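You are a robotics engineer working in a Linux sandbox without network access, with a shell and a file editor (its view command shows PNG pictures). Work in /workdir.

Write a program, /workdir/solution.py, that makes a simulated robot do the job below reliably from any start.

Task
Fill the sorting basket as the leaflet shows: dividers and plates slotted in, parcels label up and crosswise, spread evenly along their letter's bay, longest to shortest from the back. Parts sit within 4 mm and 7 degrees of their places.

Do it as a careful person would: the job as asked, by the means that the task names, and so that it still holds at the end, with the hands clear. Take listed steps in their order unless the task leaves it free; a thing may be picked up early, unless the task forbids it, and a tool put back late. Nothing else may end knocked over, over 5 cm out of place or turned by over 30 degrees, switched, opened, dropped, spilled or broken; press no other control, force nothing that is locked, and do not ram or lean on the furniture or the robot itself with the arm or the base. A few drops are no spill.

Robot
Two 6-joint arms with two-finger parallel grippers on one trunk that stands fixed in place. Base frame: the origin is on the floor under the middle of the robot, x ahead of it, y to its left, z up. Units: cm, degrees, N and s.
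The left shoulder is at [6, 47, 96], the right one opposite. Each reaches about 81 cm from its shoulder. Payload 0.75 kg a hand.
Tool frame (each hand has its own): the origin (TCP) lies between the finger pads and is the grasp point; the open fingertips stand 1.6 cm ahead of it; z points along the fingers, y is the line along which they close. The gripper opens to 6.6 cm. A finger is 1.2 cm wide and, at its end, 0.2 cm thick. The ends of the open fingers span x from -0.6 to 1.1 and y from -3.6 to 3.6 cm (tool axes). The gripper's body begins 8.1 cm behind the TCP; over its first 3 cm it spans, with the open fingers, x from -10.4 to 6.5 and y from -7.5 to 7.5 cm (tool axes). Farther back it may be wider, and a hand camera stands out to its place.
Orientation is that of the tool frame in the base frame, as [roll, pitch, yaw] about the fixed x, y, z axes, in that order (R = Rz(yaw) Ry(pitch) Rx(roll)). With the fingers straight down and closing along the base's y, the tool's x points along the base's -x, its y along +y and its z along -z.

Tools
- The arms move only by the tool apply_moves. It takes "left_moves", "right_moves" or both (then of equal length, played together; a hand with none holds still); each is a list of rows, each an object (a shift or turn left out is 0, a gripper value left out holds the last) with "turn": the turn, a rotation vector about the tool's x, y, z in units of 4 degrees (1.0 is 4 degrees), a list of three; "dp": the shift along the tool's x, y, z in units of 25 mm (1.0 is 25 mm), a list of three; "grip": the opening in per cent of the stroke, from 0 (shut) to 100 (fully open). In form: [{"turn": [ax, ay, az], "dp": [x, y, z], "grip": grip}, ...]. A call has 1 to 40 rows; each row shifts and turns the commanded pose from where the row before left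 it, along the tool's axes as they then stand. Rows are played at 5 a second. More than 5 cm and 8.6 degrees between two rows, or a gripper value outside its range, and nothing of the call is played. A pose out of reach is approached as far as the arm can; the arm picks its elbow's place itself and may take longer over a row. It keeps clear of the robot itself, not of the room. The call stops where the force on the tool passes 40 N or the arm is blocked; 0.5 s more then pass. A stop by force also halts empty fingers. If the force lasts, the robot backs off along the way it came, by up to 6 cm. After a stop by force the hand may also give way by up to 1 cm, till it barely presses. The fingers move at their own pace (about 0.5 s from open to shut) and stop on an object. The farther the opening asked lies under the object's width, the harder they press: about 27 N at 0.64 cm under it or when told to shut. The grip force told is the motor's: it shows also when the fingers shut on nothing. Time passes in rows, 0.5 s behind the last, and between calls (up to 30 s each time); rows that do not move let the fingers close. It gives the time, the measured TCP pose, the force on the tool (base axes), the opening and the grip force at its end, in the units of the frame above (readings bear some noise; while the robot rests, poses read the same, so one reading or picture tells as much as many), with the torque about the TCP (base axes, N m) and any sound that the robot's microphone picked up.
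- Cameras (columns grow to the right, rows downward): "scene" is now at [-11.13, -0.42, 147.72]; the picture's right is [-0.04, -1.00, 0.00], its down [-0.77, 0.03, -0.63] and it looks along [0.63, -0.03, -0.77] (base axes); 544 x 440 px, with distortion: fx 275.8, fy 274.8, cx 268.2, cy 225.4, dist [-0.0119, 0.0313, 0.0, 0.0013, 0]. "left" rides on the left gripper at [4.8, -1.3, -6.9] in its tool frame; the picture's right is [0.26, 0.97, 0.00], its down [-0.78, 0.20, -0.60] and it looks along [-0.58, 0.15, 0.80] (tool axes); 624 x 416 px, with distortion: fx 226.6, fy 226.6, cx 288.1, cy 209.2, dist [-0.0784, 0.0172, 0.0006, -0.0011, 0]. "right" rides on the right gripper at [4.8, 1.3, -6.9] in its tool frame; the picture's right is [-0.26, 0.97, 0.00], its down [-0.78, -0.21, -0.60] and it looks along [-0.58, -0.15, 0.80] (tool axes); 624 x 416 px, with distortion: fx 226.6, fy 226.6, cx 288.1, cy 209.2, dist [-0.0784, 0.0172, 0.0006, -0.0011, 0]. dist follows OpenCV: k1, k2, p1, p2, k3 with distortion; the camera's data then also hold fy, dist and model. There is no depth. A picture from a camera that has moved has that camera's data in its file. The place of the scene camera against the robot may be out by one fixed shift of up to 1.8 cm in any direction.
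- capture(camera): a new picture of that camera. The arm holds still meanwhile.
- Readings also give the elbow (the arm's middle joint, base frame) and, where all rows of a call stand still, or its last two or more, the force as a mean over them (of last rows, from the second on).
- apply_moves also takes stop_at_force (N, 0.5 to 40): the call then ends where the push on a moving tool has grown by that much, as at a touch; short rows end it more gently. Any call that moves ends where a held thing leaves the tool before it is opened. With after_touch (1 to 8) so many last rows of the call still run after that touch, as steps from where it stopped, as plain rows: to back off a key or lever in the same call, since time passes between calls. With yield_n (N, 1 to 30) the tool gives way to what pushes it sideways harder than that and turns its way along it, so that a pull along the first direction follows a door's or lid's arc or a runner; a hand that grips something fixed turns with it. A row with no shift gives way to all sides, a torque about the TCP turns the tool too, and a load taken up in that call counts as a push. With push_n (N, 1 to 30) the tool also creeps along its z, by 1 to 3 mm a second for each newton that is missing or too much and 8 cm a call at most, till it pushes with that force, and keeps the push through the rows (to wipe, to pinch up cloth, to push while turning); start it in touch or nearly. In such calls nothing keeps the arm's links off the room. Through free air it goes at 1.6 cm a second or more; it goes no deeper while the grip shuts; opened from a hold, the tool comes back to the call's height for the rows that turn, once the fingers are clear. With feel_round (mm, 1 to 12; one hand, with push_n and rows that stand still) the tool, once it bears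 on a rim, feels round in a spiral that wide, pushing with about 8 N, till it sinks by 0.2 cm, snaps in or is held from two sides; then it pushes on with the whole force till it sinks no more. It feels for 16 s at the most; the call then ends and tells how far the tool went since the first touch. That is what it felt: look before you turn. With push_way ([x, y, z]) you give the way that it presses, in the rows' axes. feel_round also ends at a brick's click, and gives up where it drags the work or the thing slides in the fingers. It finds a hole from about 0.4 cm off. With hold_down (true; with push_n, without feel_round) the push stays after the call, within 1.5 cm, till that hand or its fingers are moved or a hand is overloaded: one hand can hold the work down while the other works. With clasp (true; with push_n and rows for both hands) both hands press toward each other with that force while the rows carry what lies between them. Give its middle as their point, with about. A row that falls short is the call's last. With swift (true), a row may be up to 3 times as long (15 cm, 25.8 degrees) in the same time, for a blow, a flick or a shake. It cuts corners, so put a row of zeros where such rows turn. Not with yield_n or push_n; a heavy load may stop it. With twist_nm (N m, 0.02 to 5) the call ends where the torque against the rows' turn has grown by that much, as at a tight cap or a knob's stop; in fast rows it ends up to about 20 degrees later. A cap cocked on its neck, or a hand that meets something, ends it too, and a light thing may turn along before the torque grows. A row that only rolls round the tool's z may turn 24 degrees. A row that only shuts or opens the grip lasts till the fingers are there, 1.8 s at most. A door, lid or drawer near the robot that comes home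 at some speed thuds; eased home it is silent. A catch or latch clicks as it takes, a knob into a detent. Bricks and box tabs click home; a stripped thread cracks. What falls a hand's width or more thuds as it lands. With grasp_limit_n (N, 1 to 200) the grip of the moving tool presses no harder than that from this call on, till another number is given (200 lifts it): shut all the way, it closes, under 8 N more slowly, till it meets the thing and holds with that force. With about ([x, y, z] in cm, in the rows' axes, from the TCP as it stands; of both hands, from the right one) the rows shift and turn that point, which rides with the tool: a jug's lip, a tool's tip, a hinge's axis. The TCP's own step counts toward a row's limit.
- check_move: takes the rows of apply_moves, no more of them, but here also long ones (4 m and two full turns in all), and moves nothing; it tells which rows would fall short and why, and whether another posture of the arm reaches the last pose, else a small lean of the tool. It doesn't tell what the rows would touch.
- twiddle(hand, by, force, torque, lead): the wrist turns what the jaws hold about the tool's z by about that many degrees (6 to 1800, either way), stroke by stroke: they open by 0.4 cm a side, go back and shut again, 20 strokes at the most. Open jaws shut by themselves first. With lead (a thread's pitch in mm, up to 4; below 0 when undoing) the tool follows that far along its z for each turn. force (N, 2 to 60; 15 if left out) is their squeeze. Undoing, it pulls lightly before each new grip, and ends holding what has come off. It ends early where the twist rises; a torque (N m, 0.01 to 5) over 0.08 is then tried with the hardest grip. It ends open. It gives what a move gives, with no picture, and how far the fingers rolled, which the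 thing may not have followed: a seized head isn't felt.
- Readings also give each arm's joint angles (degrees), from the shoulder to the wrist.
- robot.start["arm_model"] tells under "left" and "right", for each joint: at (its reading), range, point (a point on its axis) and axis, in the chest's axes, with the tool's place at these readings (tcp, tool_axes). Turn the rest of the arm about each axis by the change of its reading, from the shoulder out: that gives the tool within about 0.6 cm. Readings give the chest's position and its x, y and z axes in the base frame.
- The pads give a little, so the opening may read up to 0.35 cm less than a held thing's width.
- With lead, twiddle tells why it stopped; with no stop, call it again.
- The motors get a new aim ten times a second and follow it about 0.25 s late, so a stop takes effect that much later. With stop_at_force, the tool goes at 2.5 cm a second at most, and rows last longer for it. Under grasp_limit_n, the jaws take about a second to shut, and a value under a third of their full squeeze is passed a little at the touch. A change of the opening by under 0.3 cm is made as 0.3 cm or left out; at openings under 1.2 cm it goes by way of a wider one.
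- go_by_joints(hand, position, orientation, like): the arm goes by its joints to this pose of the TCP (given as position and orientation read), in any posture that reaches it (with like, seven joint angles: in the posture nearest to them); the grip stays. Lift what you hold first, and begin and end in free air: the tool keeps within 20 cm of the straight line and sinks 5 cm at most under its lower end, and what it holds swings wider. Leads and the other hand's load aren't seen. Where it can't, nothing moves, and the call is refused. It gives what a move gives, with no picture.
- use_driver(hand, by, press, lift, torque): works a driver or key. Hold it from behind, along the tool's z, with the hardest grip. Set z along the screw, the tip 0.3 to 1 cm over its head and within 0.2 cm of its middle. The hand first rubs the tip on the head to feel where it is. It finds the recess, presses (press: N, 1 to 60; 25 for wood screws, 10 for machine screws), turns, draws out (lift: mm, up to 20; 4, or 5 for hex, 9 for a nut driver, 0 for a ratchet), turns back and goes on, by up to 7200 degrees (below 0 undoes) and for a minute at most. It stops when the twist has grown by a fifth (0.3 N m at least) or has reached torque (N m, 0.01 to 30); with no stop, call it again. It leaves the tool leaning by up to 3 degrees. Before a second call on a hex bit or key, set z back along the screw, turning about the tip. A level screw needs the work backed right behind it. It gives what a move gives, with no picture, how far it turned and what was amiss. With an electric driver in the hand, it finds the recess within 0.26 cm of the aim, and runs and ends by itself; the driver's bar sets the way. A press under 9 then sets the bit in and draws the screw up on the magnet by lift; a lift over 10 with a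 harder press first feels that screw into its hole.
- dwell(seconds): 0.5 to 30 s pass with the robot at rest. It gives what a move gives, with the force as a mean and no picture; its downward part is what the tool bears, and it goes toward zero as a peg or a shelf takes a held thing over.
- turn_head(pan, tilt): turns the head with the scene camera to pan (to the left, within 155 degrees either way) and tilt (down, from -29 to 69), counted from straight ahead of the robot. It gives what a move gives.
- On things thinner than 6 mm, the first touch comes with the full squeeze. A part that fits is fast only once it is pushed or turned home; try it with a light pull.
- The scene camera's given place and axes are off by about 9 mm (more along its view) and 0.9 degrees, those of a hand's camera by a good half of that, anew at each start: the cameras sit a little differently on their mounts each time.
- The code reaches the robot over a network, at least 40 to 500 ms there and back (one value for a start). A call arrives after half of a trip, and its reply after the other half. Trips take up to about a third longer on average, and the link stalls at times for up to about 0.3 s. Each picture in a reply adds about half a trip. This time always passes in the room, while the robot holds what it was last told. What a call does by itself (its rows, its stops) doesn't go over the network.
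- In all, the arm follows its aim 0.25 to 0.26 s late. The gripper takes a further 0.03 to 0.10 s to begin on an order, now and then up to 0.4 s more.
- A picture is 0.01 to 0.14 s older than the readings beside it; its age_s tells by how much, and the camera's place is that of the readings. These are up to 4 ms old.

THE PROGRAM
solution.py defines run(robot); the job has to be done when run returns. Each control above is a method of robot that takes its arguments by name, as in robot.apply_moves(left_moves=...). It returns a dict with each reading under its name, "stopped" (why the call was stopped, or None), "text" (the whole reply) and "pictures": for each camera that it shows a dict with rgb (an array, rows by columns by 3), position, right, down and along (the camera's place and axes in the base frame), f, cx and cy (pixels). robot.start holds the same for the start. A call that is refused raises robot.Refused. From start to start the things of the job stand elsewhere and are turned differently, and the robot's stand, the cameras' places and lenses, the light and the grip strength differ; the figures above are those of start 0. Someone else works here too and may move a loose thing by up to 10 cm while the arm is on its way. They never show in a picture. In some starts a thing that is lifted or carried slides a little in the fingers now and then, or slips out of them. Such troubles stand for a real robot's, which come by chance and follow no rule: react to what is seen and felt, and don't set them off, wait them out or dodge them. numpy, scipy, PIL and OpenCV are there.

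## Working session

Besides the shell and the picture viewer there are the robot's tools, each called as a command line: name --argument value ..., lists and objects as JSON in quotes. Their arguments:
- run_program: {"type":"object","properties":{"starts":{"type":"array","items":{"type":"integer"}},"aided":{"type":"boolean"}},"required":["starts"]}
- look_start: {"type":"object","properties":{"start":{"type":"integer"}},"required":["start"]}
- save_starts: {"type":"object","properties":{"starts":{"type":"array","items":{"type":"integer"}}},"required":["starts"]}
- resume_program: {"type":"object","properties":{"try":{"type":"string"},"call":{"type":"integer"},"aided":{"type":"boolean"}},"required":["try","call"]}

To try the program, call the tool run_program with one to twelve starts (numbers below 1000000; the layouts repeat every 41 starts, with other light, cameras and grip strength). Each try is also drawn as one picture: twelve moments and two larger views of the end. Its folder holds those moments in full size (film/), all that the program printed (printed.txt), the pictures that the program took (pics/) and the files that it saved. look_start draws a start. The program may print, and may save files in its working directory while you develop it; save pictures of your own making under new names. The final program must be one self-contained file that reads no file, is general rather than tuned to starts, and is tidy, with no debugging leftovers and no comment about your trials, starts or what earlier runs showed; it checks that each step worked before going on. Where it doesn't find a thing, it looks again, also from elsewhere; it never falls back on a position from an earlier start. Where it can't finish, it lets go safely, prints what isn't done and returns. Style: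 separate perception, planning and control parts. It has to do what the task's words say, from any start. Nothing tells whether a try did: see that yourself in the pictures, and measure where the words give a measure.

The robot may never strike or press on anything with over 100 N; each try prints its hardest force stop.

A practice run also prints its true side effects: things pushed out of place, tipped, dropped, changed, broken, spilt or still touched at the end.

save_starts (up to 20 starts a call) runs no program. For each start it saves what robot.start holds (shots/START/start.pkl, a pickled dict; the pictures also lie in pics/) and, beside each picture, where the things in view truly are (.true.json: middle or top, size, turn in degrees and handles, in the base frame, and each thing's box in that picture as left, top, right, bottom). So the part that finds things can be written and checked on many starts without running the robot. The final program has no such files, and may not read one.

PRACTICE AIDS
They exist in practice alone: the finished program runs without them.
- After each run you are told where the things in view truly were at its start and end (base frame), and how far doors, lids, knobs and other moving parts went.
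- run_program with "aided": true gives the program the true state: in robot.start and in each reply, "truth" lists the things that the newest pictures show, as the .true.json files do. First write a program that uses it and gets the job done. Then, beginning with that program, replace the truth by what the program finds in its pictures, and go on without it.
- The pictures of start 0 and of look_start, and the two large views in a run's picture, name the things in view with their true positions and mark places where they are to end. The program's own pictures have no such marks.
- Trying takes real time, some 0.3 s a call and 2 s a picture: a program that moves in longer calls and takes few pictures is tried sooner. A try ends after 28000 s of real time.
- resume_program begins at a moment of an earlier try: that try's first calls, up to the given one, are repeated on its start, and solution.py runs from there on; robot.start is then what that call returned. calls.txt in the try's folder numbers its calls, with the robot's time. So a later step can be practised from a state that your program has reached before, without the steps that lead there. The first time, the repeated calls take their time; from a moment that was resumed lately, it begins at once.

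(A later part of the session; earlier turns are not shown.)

```bash
cd /workdir && cat src/42_basket.py src/50_routes.py
```

```text
# ======================================================================================================================
# Perception: the basket, and the calibration that its floor of holes gives
# ======================================================================================================================

def spot_basket(view):
    """The rough pose of the basket in a picture of the whole table, or None."""
    mask = cv2.morphologyEx((redness(view) > 0.5).astype(np.uint8), cv2.MORPH_CLOSE, np.ones((3, 3), np.uint8))
    labels, count = ndimage.label(cv2.morphologyEx(mask, cv2.MORPH_OPEN, np.ones((5, 5), np.uint8)))
    if not count:
        return None
    pixels = np.argwhere(labels == 1 + np.argmax(np.bincount(labels.ravel())[1:]))[:, ::-1]
    x, y, _ = view.on_level(pixels, BASKET_FLOOR + 5).mean(axis=0)
    evidence = cv2.GaussianBlur(cv2.morphologyEx(mask, cv2.MORPH_CLOSE, np.ones((7, 7))).astype(np.float32), (0, 0), 1)
    fits = [fit_outline([view], [evidence], BASKET_SHAPE, flat_pose(x, y, BASKET_FLOOR, yaw), (5, 5, 1, 1, 1, 20),
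                        reaches=(6, 5, 4, 3, 2, 2)) for yaw in (0, -25, 25)]
    best = max(fits, key=lambda fit: fit.agreement)
    return flat_pose(*best.pose[:2, 3], BASKET_FLOOR, yaw_of(best.pose)) if best.agreement > 0.12 else None


def find_holes(view):
    """The pixels of small dark spots on red, and how spot-like each pixel is."""
    red = view.rgb[..., 0].astype(np.float32)
    wide = cv2.GaussianBlur(red, (0, 0), 2.5)
    spot = (wide - cv2.GaussianBlur(red, (0, 0), 0.9)) / (wide + 5)
    peaks = (spot == ndimage.maximum_filter(spot, 3)) & (spot > 0.025) & (redness(view, 3.0) > 0.4)
    y, x = np.array(np.nonzero(peaks[2:-2, 2:-2])) + 2
    dx, dy = (spot[y, x + 1] - spot[y, x - 1]) / 2, (spot[y + 1, x] - spot[y - 1, x]) / 2
    xx, yy = spot[y, x + 1] + spot[y, x - 1] - 2 * spot[y, x], spot[y + 1, x] + spot[y - 1, x] - 2 * spot[y, x]
    xy = (spot[y + 1, x + 1] + spot[y - 1, x - 1] - spot[y + 1, x - 1] - spot[y - 1, x + 1]) / 4
    det = np.maximum(xx * yy - xy ** 2, 1e-12)
    is_round = det > 0.12 * (xx + yy) ** 2
    return np.column_stack([x - (yy * dx - xy * dy) / det, y - (xx * dy - xy * dx) / det])[is_round], spot


def grow_lattice(places):
    """Numbers the points that form the floor's lattice, from its densest spot outward. Gives numbers and points."""
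    tree = cKDTree(places)
    spacing, neighbours = tree.query(places, 7)
    regular = np.nonzero((spacing[:, 1] > 0.62) & (spacing[:, 6] < 1.15))[0]
    if len(regular) < 8:
        return None
    seed = regular[np.argmax(cKDTree(places[regular]).query_ball_point(places[regular], 2.5, return_length=True))]
    near = regular[np.linalg.norm(places[regular] - places[seed], axis=1) < 2.5]
    links = (places[neighbours[near, 1:]] - places[near, None]) @ [1, 1j]
    yaw = np.degrees(np.angle(-np.exp(6j * np.angle(links)).sum())) / 6
    numbers = np.column_stack(grid(np.arange(-29, 30), np.arange(-77, 78)))
    numbers = numbers[numbers.sum(axis=1) % 2 == 0]
    ideal = numbers * HOLE_STEP
    expected = places[seed] + ideal @ turn("z", yaw)[:2, :2].T
    for radius, slack in ((1.7, 0.3), (3, 0.2), (4.5, 0.12), (7, 0.12), (10, 0.12), (14, 0.12), (20, 0.12), (40, 0.12),
                          (40, 0.1)):
        gap, nearest = tree.query(expected)
        matched = (gap < slack) & (np.linalg.norm(ideal, axis=1) < radius)
        if matched.sum() < 8:
            return None
        if radius < 4:
            rows = np.column_stack([ideal, np.ones(len(ideal))])
            expected = rows @ np.linalg.lstsq(rows[matched], places[nearest[matched]], rcond=None)[0]
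        else:
            warp = cv2.findHomography(ideal[matched], places[nearest[matched]], 0)[0]
            if warp is None:
                return None
            expected = cv2.perspectiveTransform(ideal[None], warp)[0]
    return numbers, expected, matched, nearest, places[seed]


@dataclass
class FloorSighting:
    view: View
    camera: np.ndarray  # the camera's pose in the basket frame
    middle: np.ndarray  # of the holes that were seen
    holes: int
    lead: float  # by how many holes this numbering beats the next best


def sight_floor(view, basket, doubt):
    """Finds the camera's pose over the basket from the holes in its floor, or None. The basket's pose is a guess."""
    pixels, spot = find_holes(view)
    if len(pixels) < 40:
        return None
    places = apply(inverse(basket), view.on_level(pixels, BASKET_FLOOR))[:, :2]
    near = (abs(places) < FLOOR_HALF + doubt).all(axis=1)
    pixels, places = pixels[near], places[near]
    lattice = grow_lattice(places) if len(places) > 40 else None
    if lattice is None:
        return None
    numbers, expected, matched, nearest, seed = lattice
    # A lattice place beside a hole that shows plain red lies in the blank patch or beyond the last row.
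    beside = ~matched & (cKDTree(expected[matched]).query(expected)[0] < 1.0)
    at = view.project(apply(basket, np.column_stack([expected, np.zeros(len(expected))])))
    plain = beside & (sample(redness(view, 2.0), at) > 0.9) & (abs(sample(spot, at)) < 0.012)
    steps = np.ceil(doubt / HOLE_STEP).astype(int) + 2
    shifts = np.column_stack(grid(*[np.arange(-n, n + 1) for n in steps])) + np.round(seed / HOLE_STEP).astype(int)
    shifts = shifts[shifts.sum(axis=1) % 2 == 0]
    scores = (is_hole(numbers[matched] + shifts[:, None]).sum(axis=1) - is_hole(numbers[plain] + shifts[:, None]).sum(1)
              - 2 * np.linalg.norm(shifts * HOLE_STEP - seed, axis=1) / doubt)
    second, best = np.argsort(scores)[-2:]
    used = matched & is_hole(numbers + shifts[best])
    holes = np.column_stack([(numbers[used] + shifts[best]) * HOLE_STEP, np.zeros(used.sum())])
    if len(holes) < 40:
        return None
    guess = inverse(view.pose) @ basket
    _, spin, offset = cv2.solvePnP(holes, pixels[nearest[used]], view.matrix, view.lens,
                                   cv2.Rodrigues(guess[:3, :3])[0], guess[:3, 3:].copy(), useExtrinsicGuess=True)
    camera = inverse(make_pose(cv2.Rodrigues(spin)[0], offset[:, 0]))
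    return FloorSighting(view, camera, holes.mean(axis=0), len(holes), scores[best] - scores[second])


class Calibration:
    """The joint offsets and camera mounts of both arms, fitted to sightings of the basket's floor."""

    DOUBT = np.array([2.0] * 6 + [0.5, 0.5, 1.0] + [0.5] * 3)

    def __init__(self, start):
        self.told_mount = {hand: inverse(read_tool(start, hand)) @ View(start["pictures"][hand]).pose for hand in HANDS}
        self.errors = {hand: np.zeros(12) for hand in HANDS}
        self.sightings, self.baskets = [], []

    def offsets(self, hand):
        return self.errors[hand][:6]

    def mount(self, hand):
        return self.told_mount[hand] @ from_vector(self.errors[hand][6:])

    def _reading(self, view):
        return solve_joints(view.hand, view.told_pose @ inverse(self.told_mount[view.hand]))

    def correct(self, view):
        """Gives a hand camera's view its true pose."""
        view.joints = self._reading(view) + self.offsets(view.hand)
        view.tool = tool_pose(view.hand, view.joints)
        view.pose = view.tool @ self.mount(view.hand)
        view.mask_fingers()
        return view

    def new_basket_place(self, guess):
        """The sightings that follow show the basket at another place."""
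        self.baskets.append(np.r_[guess[:2, 3], yaw_of(guess)])

    def add(self, sighting):
        """Refits with one more sighting. Gives the basket's pose, or None if the sighting does not fit the rest."""
        self.sightings.append((sighting, len(self.baskets) - 1))
        start = np.concatenate([self.errors[hand] for hand in HANDS] + self.baskets)
        groups = {hand: [(s, place) for s, place in self.sightings if s.view.hand == hand] for hand in HANDS}
        readings = {hand: np.array([self._reading(s.view) for s, _ in groups[hand]]) for hand in HANDS}

        def misfit(values):
            places, out = values[24:].reshape(-1, 3), []
            baskets = flat_pose(places[:, 0], places[:, 1], BASKET_FLOOR, places[:, 2])
            for hand, errors in zip(HANDS, (values[:12], values[12:24])):
                out.append(errors / self.DOUBT)
                if groups[hand]:
                    sightings, numbers = zip(*groups[hand])
                    cameras = tool_pose(hand, readings[hand] + errors[:6]) @ self.told_mount[hand]
                    seen = cameras @ from_vector(errors[6:]) @ inverse(np.array([s.camera for s in sightings]))
                    middles = shift(*np.array([s.middle for s in sightings]).T)
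                    off = inverse(baskets[list(numbers)] @ middles) @ seen @ middles
                    tilt_doubt = np.array([0.1 + 30 / s.holes for s in sightings])
                    spin = np.degrees(off[:, [2, 0, 1], [1, 2, 0]]) / tilt_doubt[:, None]
                    out += [off[:, :3, 3].ravel() / 0.06, spin.ravel()]
            return np.concatenate(out + [(values[24:] - start[24:]) / 20])

        result = least_squares(misfit, start, method="lm")
        if abs(result.fun).max() > 5:
            self.sightings.pop()
            return None
        self.errors = dict(zip(HANDS, (result.x[:12], result.x[12:24])))
        self.baskets = list(result.x[24:].reshape(-1, 3))
        return flat_pose(*self.baskets[-1][:2], BASKET_FLOOR, self.baskets[-1][2])


# ======================================================================================================================
# Planning: obstacles, routes and viewpoints
# ======================================================================================================================

class Obstacles:
    """The room as a map of heights, which tells how far points are from touching anything."""

    CELL, CORNER, CELLS = 0.25, np.array([5.0, -72.0]), np.array([400, 576])
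    MARGINS = np.array([0.0, 0.25, 0.5, 0.75, 1.0, 1.5, 2.25, 3.0], np.float32)
    GROUND_GRACE = 0.4  # the hand may come this much nearer to the ground than to other things

    def __init__(self, world, without=None):
        places = self.CORNER + self.CELL * (np.moveaxis(np.indices(self.CELLS), 0, -1) + 0.5)
        height = np.maximum(world.ground(places) - self.GROUND_GRACE, world.fixtures(places)).astype(np.float32)
        for pose, half in world.boxes(without):
            corners = apply(pose, box_corners(half))
            cells = (corners[:, 1::-1] - self.CORNER[::-1]) / self.CELL - 0.5
            top = cv2.fillConvexPoly(np.zeros_like(height), cv2.convexHull(np.round(8 * cells).astype(np.int32)),
                                     float(corners[:, 2].max()), shift=3)
            height = np.maximum(height, top)
        self.heights = np.stack([self._widened(height, margin) for margin in self.MARGINS], axis=-1)
        self.airborne = []  # functions that give the distance of points from something in the air

    def _widened(self, height, margin):
        steps = np.arange(-margin, margin + 0.01, self.CELL)
        return cv2.dilate(height, (np.hypot(*np.meshgrid(steps, steps)) < margin + 0.05).astype(np.uint8))

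    def around(self, points):
        """The greatest height within each of the margins of these points."""
        cells = np.clip(((points[..., :2] - self.CORNER) / self.CELL).astype(int), 0, self.CELLS - 1)
        return self.heights[cells[..., 0], cells[..., 1]]

    def clearance(self, points):
        """The least clearance of each set of points."""
        gaps = points[..., 2:].astype(np.float32) - self.around(points)
        least = np.minimum(gaps.min(axis=-2), self.MARGINS).max(axis=-1)
        return np.min([least] + [distance(points).min(axis=-1) for distance in self.airborne], axis=0)


def plan_route(obstacles, hand, start, goal, points, margin=2.9):
    """Joint angles that take these points of the tool frame from the start to the goal, over all obstacles."""
    ends = obstacles.clearance(apply(tool_pose(hand, np.array([start, goal])), points))
    best, best_lack = None, np.inf
    raisings = [np.array([0, -by, bend * by, 0, -(bend - 1) * by, 0]) for by in (5, 10, 17, 26) for bend in (0, 0.6)]
    choices = itertools.product([np.zeros(6)] + raisings, repeat=2)
    for first, last in sorted(choices, key=lambda pair: -pair[0][1] - pair[1][1]):
        corners = np.array([start, *np.clip([start + first, goal + last], JOINT_LOW - 4, JOINT_HIGH + 4), goal])
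        along = np.r_[0, np.cumsum(np.linalg.norm(np.diff(corners, axis=0) * JOINT_LEVER, axis=1) + 1e-6)]
        stations = np.linspace(0, along[-1], int(along[-1] / 1.2) + 2)
        path = np.column_stack([np.interp(stations, along, column) for column in corners.T])
        wanted = np.minimum(ends[0] + 0.25 * (stations - 2).clip(0), ends[1] + 0.25 * (stations[::-1] - 2).clip(0))
        clearance = obstacles.clearance(apply(tool_pose(hand, path), points))
        lack = (np.minimum(wanted, margin) - clearance).max() + 10 * (clearance.min() < min(0.2, *ends))
        if lack < best_lack:
            best, best_lack = corners[1:], lack
        if lack < 0.3:
            break
    if best_lack > 2.0:
        raise Trouble(f"no free route for the {hand} arm")
    return best


@dataclass
class Viewpoints:
    joints: np.ndarray
    tilt: np.ndarray
    distance: np.ndarray
    sight: np.ndarray  # the direction from the camera to what it looks at


def find_viewpoints(obstacles, hand, mount, target, distances, points, lowest=0.0):
    """Postures from which the hand's camera has a free look at a target, past its own fingers."""
    tilt, azimuth, roll, distance = grid((0, 13, 26, 39, 52), range(0, 360, 30), range(0, 360, 30), distances)
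    sights = shift(*target) @ turn("z", azimuth) @ turn("y", 180 - tilt) @ turn("z", roll) @ shift(z=-distance)
    tools = sights @ inverse(shift(*mount[:3, 3]) @ turn("y", -14) @ turn("x", -5 * SIDE[hand]))
    joints = solve_joints(hand, tools)
    usable = np.nonzero((joint_room(joints) > 4) & ((tilt > 0) | (azimuth == 0)))[0]
    room = apply(tools[usable], points)
    rays = target - np.linspace(2.5, 20, 24)[:, None] * sights[usable, None, :3, 2]
    usable = usable[(obstacles.clearance(room) > 2.2) & (room[..., 2].min(axis=1, initial=np.inf) > lowest)
                    & (obstacles.clearance(rays) > 0.2)]
    return Viewpoints(joints[usable], tilt[usable], distance[usable], sights[usable, :3, 2])


def travel(joints, start):
    return np.linalg.norm((joints - start) * JOINT_LEVER, axis=-1)
```

```bash
cd /workdir && cat src/52_grips.py
```

```text
# ======================================================================================================================
# Planning: grips, handovers and the way of a part to its place
# ======================================================================================================================

PAD = np.array([0.15, 0.0, 0.9])  # where the fingers press, in the tool frame
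LEAST_CLEARANCE = 0.24


@dataclass
class Grips:
    """Ways to hold a part: the tool's poses in the part's frame, and what each costs."""
    poses: np.ndarray
    widths: np.ndarray
    costs: np.ndarray

    def __getitem__(self, index):
        return Grips(self.poses[index], self.widths[index], self.costs[index])

    def charged(self, costs):
        return Grips(self.poses, self.widths, self.costs + costs)

    def possible(self, most=None):
        """The numbers of the cheapest grips that can be used."""
        return np.argsort(self.costs)[:np.isfinite(self.costs).sum()][:most]


@functools.cache
def grips_of(part):
    """All the grips that hold a part by two opposite faces."""
    length, width, height = part.size
    if part.kind == "parcel":
        along = [x for x in (0, 0.7, -0.7, 1.4, -1.4, 2.1, -2.1) if abs(x) < length / 2 - 0.8]
        levels = [z for z in (0, 0.4, -0.4) if abs(z) < height / 2 - 0.45]
        spots = [(1, (x, 0, z), 0.35 * abs(x) + 0.3 * abs(z)) for x in along for z in levels]
        spots += [(2, (x, 0, 0), 1.0 + 0.35 * abs(x)) for x in along]
        spots += [(0, (0, 0, z), 0.5 + 0.3 * abs(z)) for z in levels if length < FULL_OPENING - 1]
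    elif part.kind == "divider":
        spots = [(1, (x, 0, 1.9), 0.03 * x * x) for x in (0, 2, -2, 4, -4, 6, -6, 8, -8)]
    else:
        spots = [(1, (0, 0, z), 0.0) for z in (1.3,)] + [(0, (0, 0, z), 1.0) for z in (1.5, 0.3)]
    closing = {0: turn("z", 90), 1: np.eye(4), 2: turn("x", 90)}
    angle, roll = grid(range(0, 360, 10), (0, 180))
    turns = turn("y", angle) @ turn("z", roll) @ shift(*-PAD)
    grips = Grips(np.concatenate([shift(*spot) @ closing[axis] @ turns for axis, spot, _ in spots]),
                  np.repeat([part.size[axis] for axis, _, _ in spots], len(turns)),
                  np.repeat([cost for _, _, cost in spots], len(turns)))
    body = apply(grips.poses, np.vstack(list(BODY_POINTS.values())))
    return grips[box_distance(body, -part.size / 2, part.size / 2).min(axis=1) > 0.8]


def held_points(part, grip):
    """Points on the edges of a held part, in the tool frame."""
    return apply(inverse(grip), box_edges(-part.size / 2, part.size / 2, 0.9))


@dataclass
class Reach:
    """How a hand takes a part from a resting pose, or leaves it there."""
    hand: str
    pose: np.ndarray
    grip: np.ndarray
    width: float
    tool: np.ndarray
    opening: float
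    lift: float


def way_up(hand, part, tool, lift, loaded):
    """Tool poses that lead up from a grip: a part goes straight up, and empty fingers first draw back."""
    rise = np.linspace(0, lift, 7)
    straight = {"parcel": 2.0, "plate": 4.0, "divider": 8.0}[part.kind] if loaded else 3.0
    poses = np.repeat(tool[..., None, :, :], len(rise), axis=-3)
    inward = unit((SHOULDER[hand] - poses[..., :3, 3]) * [1, 1, 0])
    back = np.minimum(rise, 0.0 if loaded else 3.0)[:, None]
    poses[..., :3, 3] += ((rise[:, None] - back) * [0, 0, 1] - back * poses[..., :3, 2]
                          + 0.14 * (rise - straight).clip(0)[:, None] * inward)
    return poses


class Access:
    """The cheapest way for a hand to use each grip on a part at one resting pose.

    Where the hand has no room to stand square to a parcel, it tips the parcel over one of its lower edges.
    """

    def __init__(self, obstacles, hand, part, pose, grips, tipping_cost=0.12):
        self.obstacles, self.hand, self.part, self.pose, self.grips = obstacles, hand, part, pose, grips
        self.height = abs(pose[2, :3]) @ part.size
        ring = pose[:3, 3] + np.column_stack(grid((-4, 0, 4), (-4, 0, 4), (0,)))
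        top = obstacles.around(np.vstack([ring, apply(pose, box_corners(part.size / 2))]))[:, -1].max()
        self.lift = np.clip(top + 2.0 - (pose[2, 3] - self.height / 2), 6.0, 13.0)
        self.costs = np.full(len(grips.costs), np.inf)
        self.tools, self.openings = pose @ grips.poses, grips.widths.copy()
        usable = (abs(self.tools[:, 2, 1]) < 0.35) & (self.tools[:, 2, 2] < -0.25) & np.isfinite(grips.costs)
        tips = (0, 7, -7, 13, -13, 19, -19, 25, -25) if part.kind == "parcel" else (0,)
        for tip, (gap, gap_cost) in itertools.product(tips, ((1.0, 0.0), (0.45, 0.8))):
            least = tipping_cost * abs(tip) + gap_cost
            self._improve(np.nonzero(usable & (self.costs > least + 0.3))[0], tip, gap, least)

    def _tipped(self, index, tip):
        tools = self.pose @ self.grips.poses[index]
        toward = np.degrees(np.arctan2(tools[:, 1, 1], tools[:, 0, 1]))
        edge = (shift(*self.pose[:3, 3]) @ turn("z", toward)
                @ shift(np.sign(tip) * (self.grips.widths[index] / 2 - 0.35), 0, 0.35 - self.height / 2))
        return edge @ turn("y", tip) @ inverse(edge) @ tools

    def _improve(self, index, tip, gap, least):
        tools, widths = self._tipped(index, tip), self.grips.widths[index]
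        openings = np.minimum(widths + 2 * max(gap, 0.3 + 0.8 * self.height * abs(np.sin(np.radians(tip)))), FULL_OPENING)
        empty, loaded = (way_up(self.hand, self.part, tools, self.lift, loaded) for loaded in (False, True))
        joints = solve_joints(self.hand, np.concatenate([empty, loaded], axis=1))
        lean = np.degrees(np.arccos(np.clip(-(self.pose @ self.grips.poses[index])[:, 2, 2], -1, 1)))
        costs = least + 0.02 * lean + joint_cost(joints)
        good = np.nonzero(costs < self.costs[index])[0]
        good = good[self.obstacles.clearance(apply(tools[good], gripper_points(self.hand, openings[good])))
                    > LEAST_CLEARANCE]
        if not len(good):
            return
        carried = gripper_points(self.hand, widths[good])
        if self.part.kind == "parcel":
            carried = np.concatenate([carried, held_points(self.part, self.grips.poses[index[good]])], axis=1)
        clearance = np.minimum(
            self.obstacles.clearance(apply(empty[good], gripper_points(self.hand, openings[good])[:, None])).min(axis=1),
            self.obstacles.clearance(apply(loaded[good, 1:], carried[:, None])).min(axis=1))
        costs[good] += np.where(clearance > LEAST_CLEARANCE, 5.0 * (1.0 - clearance).clip(0) ** 2, np.inf)
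        good = good[costs[good] < self.costs[index[good]]]
        self.costs[index[good]], self.tools[index[good]] = costs[good], tools[good]
        self.openings[index[good]] = openings[good]

    def charged(self):
        return self.grips.charged(self.costs)

    def reach(self, number):
        return Reach(self.hand, self.pose, self.grips.poses[number], self.grips.widths[number], self.tools[number],
                     self.openings[number], self.lift)


def joint_cost(joints):
    """What it costs to go through these postures: more near the ends of the ranges, and infinite beyond them."""
    room = joint_room(joints).min(axis=-1)
    smooth = np.nan_to_num(abs(np.diff(joints, axis=-2)).max(axis=(-1, -2))) < 60
    return np.where((room > 0) & smooth, 1.5 * (1 - room / 14).clip(0) ** 2, np.inf)


@dataclass
class Handover:
    """How the other hand takes a held part over in the air."""
    hand: str  # the hand that takes it
    pose: np.ndarray  # of the part
    grip: np.ndarray
    width: float


HANDOVER_GAP, HANDOVER_BACK = 0.7, 7.0


def hands_apart(giver, given, taken):
    """How far apart two hands stay while one closes in on a part and the other lets go of it."""
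    distance = np.inf
    for hand, mine, theirs in ((giver, given, taken), (other(giver), taken, given)):
        points = gripper_points(other(hand), np.minimum(theirs.widths + HANDOVER_GAP, FULL_OPENING))[:, ::2]
        for back in (0.0, 2.5):
            near = apply(inverse(mine.poses) @ theirs.poses @ shift(z=-back), points)
            widths = mine.widths[:, None]
            distance = np.minimum(distance, gripper_distance(hand, near, widths, widths + 2 * HANDOVER_GAP).min(axis=1))
    return distance


def meeting_pose(obstacles, world, part, giver, given, taken):
    """A pose of the part over the basket at which both hands reach their grips, with its cost."""
    x, y, z, yaw, pitch, roll = grid((-7, 0), (-6, 0, 6), (101, 107), range(0, 360, 30), (-60, -30, 0, 30, 60),
                                     range(0, 360, 30))
    poses = shift(min(world.basket[0, 3], 44) + x, y, z) @ turn("z", yaw) @ turn("y", pitch) @ turn("x", roll)
    tools = {giver: poses @ given, other(giver): poses @ taken}
    ways = {hand: tools[hand][:, None] @ shift(z=[0, -HANDOVER_BACK]) for hand in HANDS}
    joints = {hand: solve_joints(hand, ways[hand]) for hand in HANDS}
    costs = 0.04 * (z - 101) + 0.01 * abs(y) + sum(joint_cost(joints[hand]) for hand in HANDS)
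    for hand in HANDS:
        costs = costs + 0.004 * np.nan_to_num(abs(joints[hand][:, 0, [3, 5]]).sum(axis=1))
        costs[tools[hand][:, 1, 2] * SIDE[hand] > -0.35] = np.inf
    for best in np.argsort(costs)[:min(np.isfinite(costs).sum(), 60)]:
        points = [apply(ways[hand][best], gripper_points(hand, FULL_OPENING)).reshape(-1, 3) for hand in HANDS]
        if obstacles.clearance(np.vstack(points + [apply(poses[best], box_corners(part.size / 2))])) > 2.9:
            return poses[best], costs[best]
    return None, np.inf


@dataclass
class Plan:
    cost: float = np.inf
    number: int = 0  # of the grip that it begins with
    step: object = None  # what to do next with the part in the hand: a Reach or a Handover


class Planner:
    """Finds how a part gets to its place: at once, through the other hand, or by way of a rest and a new grip."""

    HANDOVER_COST, REST_COST = 5.0, 6.0

    def __init__(self, world, part, target):
        self.world, self.part, self.target = world, part, target
        self.obstacles = Obstacles(world, without=part)
        self.grips = grips_of(part)
        self.arrival = functools.cache(lambda hand: self._access(hand, target, self.grips))

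    def _access(self, hand, pose, grips, **options):
        return Access(self.obstacles, hand, self.part, pose, grips, **options)

    def _leave(self, hand, held, pose, extra=0.0):
        access = self._access(hand, pose, held)
        costs = access.charged().costs + extra
        best = np.argmin(costs)
        return Plan(costs[best], best, access.reach(best))

    def _pass(self, hand, held, wanted, extra=0.0):
        """The best handover from one of the held grips to one of the wanted ones."""
        first, second = grid(held.possible(250), wanted.possible(250))
        given, taken = held.poses[first], wanted.poses[second]
        apart = np.linalg.norm(apply(given, [PAD]) - apply(taken, [PAD]), axis=-1)[:, 0]
        crossed = abs((given[:, :3, 1] * taken[:, :3, 1]).sum(axis=1)) < 0.5
        wrists = np.linalg.norm(apply(given, [(0, 0, -10)]) - apply(taken, [(0, 0, -10)]), axis=-1)[:, 0]
        costs = np.where((crossed | (apart > 1.6)) & (wrists > 14), held.costs[first] + wanted.costs[second], np.inf)
        order = np.argsort(costs)[:np.isfinite(costs).sum()][:4000]
        plan, tried = Plan(), 0
        for batch in np.array_split(order, len(order) // 300 + 1):
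            if not len(batch) or costs[batch[0]] + self.HANDOVER_COST + extra + 1.0 > plan.cost:
                break
            room = hands_apart(hand, held[first[batch]], wanted[second[batch]])
            totals = np.where(room > 0.45, costs[batch] + 4.0 * (1.3 - room).clip(0) ** 2, np.inf)
            for k in np.argsort(totals)[:min(np.isfinite(totals).sum(), 3)]:
                total, pair = totals[k] + self.HANDOVER_COST + extra, batch[k]
                if total + 1.0 < plan.cost and tried < 12:
                    tried += 1
                    pose, cost = meeting_pose(self.obstacles, self.world, self.part, hand, given[pair], taken[pair])
                    if total + cost < plan.cost:
                        step = Handover(other(hand), pose, taken[pair], wanted.widths[second[pair]])
                        plan = Plan(total + cost, first[pair], step)
        return plan

    def _rest_poses(self, hand):
        """Free places for the part that this hand may well reach, the roomiest and nearest first."""
        world, part = self.world, self.part
        if part.kind != "parcel":
            others = [world.target(p) for p in PARTS if p.kind == part.kind and p is not part]
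            return [pose for pose in others if all(difference(pose, taken)[0] > 2 for taken in world.poses.values())]
        frames = [world.basket @ shift(x, y) for x in (-4, 0, 4) for y in BAY_Y.values()]
        frames += [world.board @ shift(x, y) for x in range(-12, 13, 3) for y in range(-39, 40, 3) if abs(y) > 25]
        poses = (np.array(frames)[:, None] @ flat_pose(0, 0, part.size[2] / 2, np.arange(0, 360, 90))).reshape(-1, 4, 4)
        outline = box_edges(-part.size / 2 - [0.5, 1.5, 0], part.size / 2 + [0.5, 1.5, 0], 0.6)
        points = apply(poses, outline[outline[:, 2] < 0.01 - part.size[2] / 2])
        free = (self.obstacles.around(points) < points[..., 2:] + 0.1).all(axis=1) * Obstacles.MARGINS
        costs = 0.05 * abs(np.linalg.norm(poses[:, :3, 3] - SHOULDER[hand], axis=1) - 45) - 0.5 * free.max(axis=1)
        costs = np.where((free.max(axis=1) > 0) & np.array([difference(p, self.target)[0] > 1 for p in poses]), costs, np.inf)
        return list(poses[np.argsort(costs)[:np.isfinite(costs).sum()]])

    def _onward(self, hand, pose):
        """What it costs this hand to bring the part from a rest to its place."""
        arrival = self.arrival(hand).charged()
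        return self._access(hand, pose, arrival[arrival.possible(60)]).charged().costs.min(initial=np.inf)

    def _by_rest(self, hand, held):
        plan = Plan()
        for finisher in HANDS:
            if not len(self.arrival(finisher).charged().possible()):
                continue
            rests = self._rest_poses(finisher)
            near = [pose for pose in rests if np.linalg.norm(pose[:3, 3] - SHOULDER[hand]) < 72]
            for pose in near[:24]:
                option = self._leave(hand, held[held.possible(150)], pose, self.REST_COST)
                if option.cost < plan.cost:
                    option.cost += self._onward(finisher, pose)
                    option.number = held.possible(150)[option.number]
                    plan = min(plan, option, key=lambda p: p.cost)
            if finisher != hand and not np.isfinite(plan.cost):
                for pose in rests[:6]:
                    extra = self.REST_COST + self._onward(finisher, pose)
                    if extra + self.HANDOVER_COST + 3.0 < plan.cost:
                        wanted = self._access(finisher, pose, self.grips).charged()
                        plan = min(plan, self._pass(hand, held, wanted, extra), key=lambda p: p.cost)
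        return plan

    def _best(self, holds):
        """The best of the hands that can hold the part, with its plan. Simple ways are tried first."""
        ways = ((0.0, lambda hand, held: self._leave(hand, held, self.target)),
                (self.HANDOVER_COST + 5.0, lambda hand, held: self._pass(hand, held, self.arrival(other(hand)).charged())),
                (self.REST_COST + 12.0, self._by_rest))
        best_hand, best = None, Plan()
        for (worth_it, way), (hand, held) in itertools.product(ways, holds.items()):
            if len(held.possible()) and best.cost > worth_it + held.costs.min():
                plan = way(hand, held)
                if plan.cost < best.cost:
                    best_hand, best = hand, plan
        if best_hand is None:
            raise Trouble(f"no way to bring the {self.part.name} to its place")
        return best_hand, best

    def from_rest(self, pose, hands=HANDS):
        """How to take the part up."""
        picks = {hand: self._access(hand, pose, self.grips, tipping_cost=0.25) for hand in hands}
        hand, self.plan = self._best({hand: access.charged() for hand, access in picks.items()})
        return picks[hand].reach(self.plan.number)

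    def from_hand(self, hand, grip, width):
        """What to do with the part that a hand holds."""
        self.plan = self._best({hand: Grips(grip[None], np.array([width]), np.zeros(1))})[1]
        return self.plan.step
```

```bash
cd /workdir && cat src/60_arm.py src/62_rig.py
```

```text
# ======================================================================================================================
# Control: one arm
# ======================================================================================================================

class Slack:
    """Learns how far each joint rests from its command: it sags under weight and trails by its friction."""

    # For each joint: a constant part, a part for each kg cm of weight, the trail, and the trail for each kg cm.
    TYPICAL = np.array([(0, 0, 0.12, 0), (0, 0.0095, 0.1, 0.006), (0, 0.009, 0.4, 0), (0, 0.04, 0.2, 0),
                        (0, 0.03, 0.2, 0), (0, 0, 0.2, 0)])
    SPREAD = np.array([(0.05, 0, 0.1, 0), (0.2, 0.002, 0.2, 0.002), (0.2, 0.004, 0.2, 0.002), (0.1, 0.02, 0.1, 0.01),
                       (0.15, 0.02, 0.1, 0.01), (0.05, 0, 0.1, 0)])
    SCATTER = np.array([0.13, 0.2, 0.3, 0.2, 0.22, 0.22])

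    def __init__(self, hand):
        self.hand = hand
        self.weights = self.TYPICAL.copy()
        self.doubt = np.array([np.diag(row ** 2) for row in self.SPREAD])

    def _terms(self, joints, direction):
        moment = gravity_moments(self.hand, joints)
        return np.stack([np.ones_like(moment), moment, -direction + 0 * moment, -direction * abs(moment)], axis=-1)

    def predict(self, joints, direction=0.0):
        """Reading minus command, for joints that move in these directions; 0 stands for a joint that stays."""
        return (self._terms(joints, direction) * self.weights).sum(axis=-1)

    def learn(self, joints, direction, seen):
        for joint, terms in enumerate(self._terms(joints, direction)):
            if direction[joint]:
                self.doubt[joint, 0, 0] += 0.02 ** 2
                spread = self.doubt[joint] @ terms
                gain = spread / (terms @ spread + self.SCATTER[joint] ** 2)
                self.weights[joint] += gain * np.clip(seen[joint] - terms @ self.weights[joint], -0.8, 0.8)
                self.doubt[joint] -= np.outer(gain, spread)


class Arm:
    """Moves one arm to true tool poses, making up for its joint offsets, sag and friction."""

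    def __init__(self, robot, hand):
        self.robot, self.hand = robot, hand
        self.offsets = np.zeros(6)
        self.slack = Slack(hand)
        self._read(robot.start)
        self.command = self.reading - self.slack.predict(self.reading)

    def _read(self, reply):
        self.reading = solve_joints(self.hand, read_tool(reply, self.hand))
        self.opening = reply[self.hand + "_width"]
        self.reply = reply

    @property
    def joints(self):
        return self.reading + self.offsets

    @property
    def tool(self):
        return tool_pose(self.hand, self.joints)

    def _send(self, commands, **options):
        """Plays joint commands as rows. Tells whether they ran to their end."""
        poses = tool_pose(self.hand, np.vstack([self.command, commands]))
        rows = []
        for a, b in zip(poses, poses[1:]):
            stops = [a, *blend(a, b, 4.9, 8.5)]
            for step in (to_vector(inverse(c) @ d) for c, d in zip(stops, stops[1:])):
                rows.append({"dp": (step[:3] / 2.5).tolist(), "turn": (step[3:] / 4).tolist()})
        for first in range(0, len(rows), 40):
            self._read(self.robot.apply_moves(**{self.hand + "_moves": rows[first:first + 40]}, **options))
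            if self.reply["stopped"]:
                self.command = self.reading - self.slack.predict(self.reading)
                return False
        self.command = commands[-1]
        return True

    def follow(self, path, speed=4.0, free=True, **options):
        """Runs along a path of true joint angles at up to this many cm a row. In free air it learns its slack."""
        start = self.reading
        path = np.vstack([start, np.atleast_2d(path) - self.offsets])
        reach = np.r_[0, np.cumsum(np.linalg.norm(np.diff(path, axis=0) * JOINT_LEVER, axis=1) + 1e-9)]
        easing = [speed / 2] if reach[-1] > speed else []
        steps = easing + [speed] * int(np.ceil(max(reach[-1] / speed - 1, 0))) + easing + [speed / 4]
        stations = np.cumsum(steps) / sum(steps) * reach[-1]
        aims = np.column_stack([np.interp(stations, reach, column) for column in path.T])
        direction, reached, directions = np.zeros(6), start, []
        for aim in aims:
            moves = (abs(aim - reached) > 0.1) | ((aim - reached) * direction > 0)
            direction, reached = np.where(moves, np.sign(aim - reached), direction), np.where(moves, aim, reached)
            directions.append(direction)
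        if not self._send(aims - self.slack.predict(aims, np.array(directions)), **options):
            return False
        if free:
            last_stretch = aims[-1] - np.vstack([start, aims])[-4:][0]
            self.slack.learn(self.reading, direction * (last_stretch * direction > 0.7), self.reading - self.command)
        return True

    def line(self, goal, speed=2.0, **options):
        """Moves the tool straight to a pose."""
        path = solve_joints(self.hand, blend(self.tool, goal))
        if np.isnan(path).any():
            raise Trouble(f"the {self.hand} arm cannot reach there")
        return self.follow(path, speed, **options)

    def settle(self, goal, tolerance, point=(0, 0, 0), tries=8):
        """Corrects the pose until a point of the tool is within the tolerances (x, y, z and the turns about them).

        Every command lands with some scatter, so only the joints that are worth it are moved.
        """
        def error(joints):
            tool = tool_pose(self.hand, joints)
            place = apply(goal, [point])[0] - apply(tool, [point])[0]
            return np.r_[place, to_vector(goal @ inverse(tool))[3:]] / tolerance

        choices = [np.array(choice, bool) for choice in itertools.product((0, 1), repeat=6)][1:]
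        for _ in range(tries):
            wrong = error(self.joints)
            if max(np.hypot(*wrong[:2]), *abs(wrong[2:])) < 1:
                return True
            effect = np.column_stack([(wrong - error(self.joints + 0.1 * axis)) / 0.1 for axis in np.eye(6)])
            scatter = ((effect * Slack.SCATTER) ** 2).sum(axis=0)
            steps = np.zeros((len(choices), 6))
            for step, choice in zip(steps, choices):
                part = effect[:, choice]
                step[choice] = np.linalg.solve(part.T @ part + 0.1 * np.eye(choice.sum()), part.T @ wrong)
            step = steps[np.argmin(((steps @ effect.T - wrong) ** 2).sum(axis=1) + 0.5 * (steps != 0) @ scatter)]
            before, direction = self.reading, np.sign(step)
            if not self._send([before + step - self.slack.predict(before, direction)]):
                break
            self.slack.learn(self.reading, direction, self.reading - self.command)
        return False

    def grip(self, opening, limit=200.0):
        """Opens or shuts the fingers, pressing with no more than the limit."""
        row = {"grip": float(np.clip(100 * opening / FULL_OPENING, 0, 100))}
        self._read(self.robot.apply_moves(**{self.hand + "_moves": [row]}, grasp_limit_n=limit))


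# ======================================================================================================================
# Control: both arms and their cameras in the known world
# ======================================================================================================================

@dataclass
class Held:
    part: Part
    grip: np.ndarray  # the tool's pose in the part's frame
    width: float


class Rig:
    """Takes the hands and their cameras where they are wanted, one at a time, with the other arm out of the way."""

    PARKING = {hand: solve_joints(hand, shift(31, 46 * SIDE[hand], 108) @ turn("y", 180)) for hand in HANDS}

    def __init__(self, robot):
        self.robot = robot
        self.arms = {hand: Arm(robot, hand) for hand in HANDS}
        self.held = dict.fromkeys(HANDS)
        self.calibration = Calibration(robot.start)
        self.world = None

    def points(self, hand):
        """Points on the gripper and on what it holds, in the tool frame."""
        points, held = gripper_points(hand, self.arms[hand].opening), self.held[hand]
        return np.vstack([points, held_points(held.part, held.grip)]) if held else points

    def obstacles(self, hand):
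        obstacles, rival = Obstacles(self.world), other(hand)
        arm, held = self.arms[rival], self.held[rival]
        if not self.parked(rival):
            to_tool = inverse(arm.tool)
            obstacles.airborne.append(lambda p: gripper_distance(rival, apply(to_tool, p), arm.opening, arm.opening))
            if held:
                half = held.part.size / 2
                obstacles.airborne.append(lambda p: box_distance(apply(held.grip @ to_tool, p), -half, half))
        return obstacles

    def parked(self, hand):
        return travel(self.arms[hand].joints, self.PARKING[hand]) < 9

    def route(self, hand, joints, speed=4.0):
        arm = self.arms[hand]
        if not arm.follow(plan_route(self.obstacles(hand), hand, arm.joints, joints, self.points(hand)), speed):
            raise Trouble(f"the {hand} arm was stopped on its way")

    def park(self, hand):
        if not self.parked(hand):
            self.route(hand, self.PARKING[hand])

    def go(self, hand, joints):
        self.park(other(hand))
        self.route(hand, joints, speed=3.0 if self.held[hand] else 4.5)

    def open(self, hand, opening=FULL_OPENING):
        if abs(self.arms[hand].opening - opening) > 0.2:
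            self.arms[hand].grip(opening)

    def picture(self, hand):
        picture = self.robot.capture(camera=hand)["pictures"][hand]
        return self.calibration.correct(View(picture, hand, self.arms[hand].opening))

    def overview(self):
        return View(self.robot.capture(camera="scene")["pictures"]["scene"])

    def viewpoints(self, hand, target, distances, lowest=0.0):
        self.park(other(hand))
        return find_viewpoints(Obstacles(self.world), hand, self.calibration.mount(hand), np.asarray(target, float),
                               distances, self.points(hand), lowest)

    def look_from(self, hand, viewpoints, costs):
        """Takes a picture from the cheapest viewpoint that the arm can get to."""
        costs = costs + 0.02 * travel(viewpoints.joints, self.arms[hand].joints)
        for best in np.argsort(costs)[:4]:
            try:
                self.go(hand, viewpoints.joints[best])
            except Trouble:
                continue
            return self.picture(hand)
        raise Trouble(f"no viewpoint for the {hand} hand")

    def take_in(self, view, doubt):
        """Uses the holes of the basket's floor in a view to refine the calibration and the basket's pose."""
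        sighting = sight_floor(view, self.world.basket, doubt)
        basket = self.calibration.add(sighting) if sighting and sighting.lead > 4 else None
        if basket is not None:
            self.world.move_basket(basket)
            for hand, arm in self.arms.items():
                arm.offsets = self.calibration.offsets(hand)
            self.calibration.correct(view)
        return basket is not None

    def study_floor(self, hand, count, doubt, lowest=0.0):
        """Looks at the basket's floor from postures that differ from the earlier ones. Tells how many looks were good."""
        tried = [s.view.joints for s, _ in self.calibration.sightings if s.view.hand == hand]
        good = 0
        for attempt in range(2 * count + 2):
            spot = ((0, 0), (3, 5), (3, -5), (-2, 4), (-2, -4))[attempt % 5]
            options = self.viewpoints(hand, (self.world.basket @ shift(*spot))[:3, 3], (22, 26, 30, 35), lowest)
            novelty = np.min([np.linalg.norm((options.joints - joints) * [2, 1.5, 1, 1, 1, 0.5], axis=1)
                              for joints in tried] + [np.full(len(options.joints), 90.0)], axis=0)
            view = self.look_from(hand, options, 0.3 * options.distance + 0.002 * options.tilt ** 2 - 0.1 * novelty)
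            tried.append(view.joints)
            good += self.take_in(view, doubt if good < 3 else 1.5)
            if good == count:
                break
        return good

    def calibrate(self):
        """Finds the basket, and learns from its floor where the hands and their cameras truly are."""
        view = View(self.robot.start["pictures"]["scene"])
        for pan, tilt in ((0, 50), (15, 45), (-15, 45), (0, 60), (None, None)):
            basket = spot_basket(view)
            if basket is not None:
                break
            if pan is None:
                raise Trouble("the basket is not to be seen")
            self.robot.turn_head(pan=pan, tilt=tilt)
            view = self.overview()
        self.world = World(basket)
        self.calibration.new_basket_place(basket)
        for hand in sorted(HANDS, key=lambda hand: -self.arms[hand].tool[2, 3]):
            self.park(hand)
        for hand in HANDS:
            self.open(hand)
            if self.study_floor(hand, 7, doubt=5.0, lowest=BASKET_FLOOR + 18) < 4:
                raise Trouble(f"the {hand} hand's camera does not make out the basket's floor")
        self.world.home = self.world.basket

    def _rim_grip(self, goal):
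        """The hand, and its pose in the basket frame, that best pinches the front rim here and at the goal."""
        lean, roll = grid(range(-40, 41, 10), (90, -90))
        grips = shift(*RIM_PINCH) @ turn("x", 180 + lean) @ turn("z", roll) @ shift(*-PAD)
        tools = np.array([self.world.basket, goal]) @ grips[:, None]
        tools = np.concatenate([tools @ shift(z=-6), tools], axis=1)
        costs = {hand: joint_cost(solve_joints(hand, tools)) + 0.03 * abs(lean) for hand in HANDS}
        hand = min(HANDS, key=lambda hand: costs[hand].min())
        if not np.isfinite(costs[hand].min()):
            raise Trouble("the basket's rim is out of reach")
        return hand, grips[np.argmin(costs[hand])]

    def slide_basket(self, goal):
        """Pinches the basket's front rim and slides it to the goal."""
        hand, grip = self._rim_grip(goal)
        arm, tool = self.arms[hand], self.world.basket @ grip
        self.open(hand, 4.5)
        self.go(hand, solve_joints(hand, tool @ shift(z=-6)))
        arm.line(tool)
        arm.settle(tool, (0.15, 0.15, 0.15, 2, 2, 1))
        grip = inverse(self.world.basket) @ arm.tool
        arm.grip(0)
        arm.line(goal @ grip, speed=1.0, free=False)
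        arm.settle(goal @ grip, (0.15, 0.15, 0.3, 2, 2, 0.5))
        self.world.move_basket(goal)
        self.calibration.new_basket_place(goal)
        arm.grip(4.5)
        arm.line(arm.tool @ shift(z=-6))
        self.open(hand)
        return hand
```

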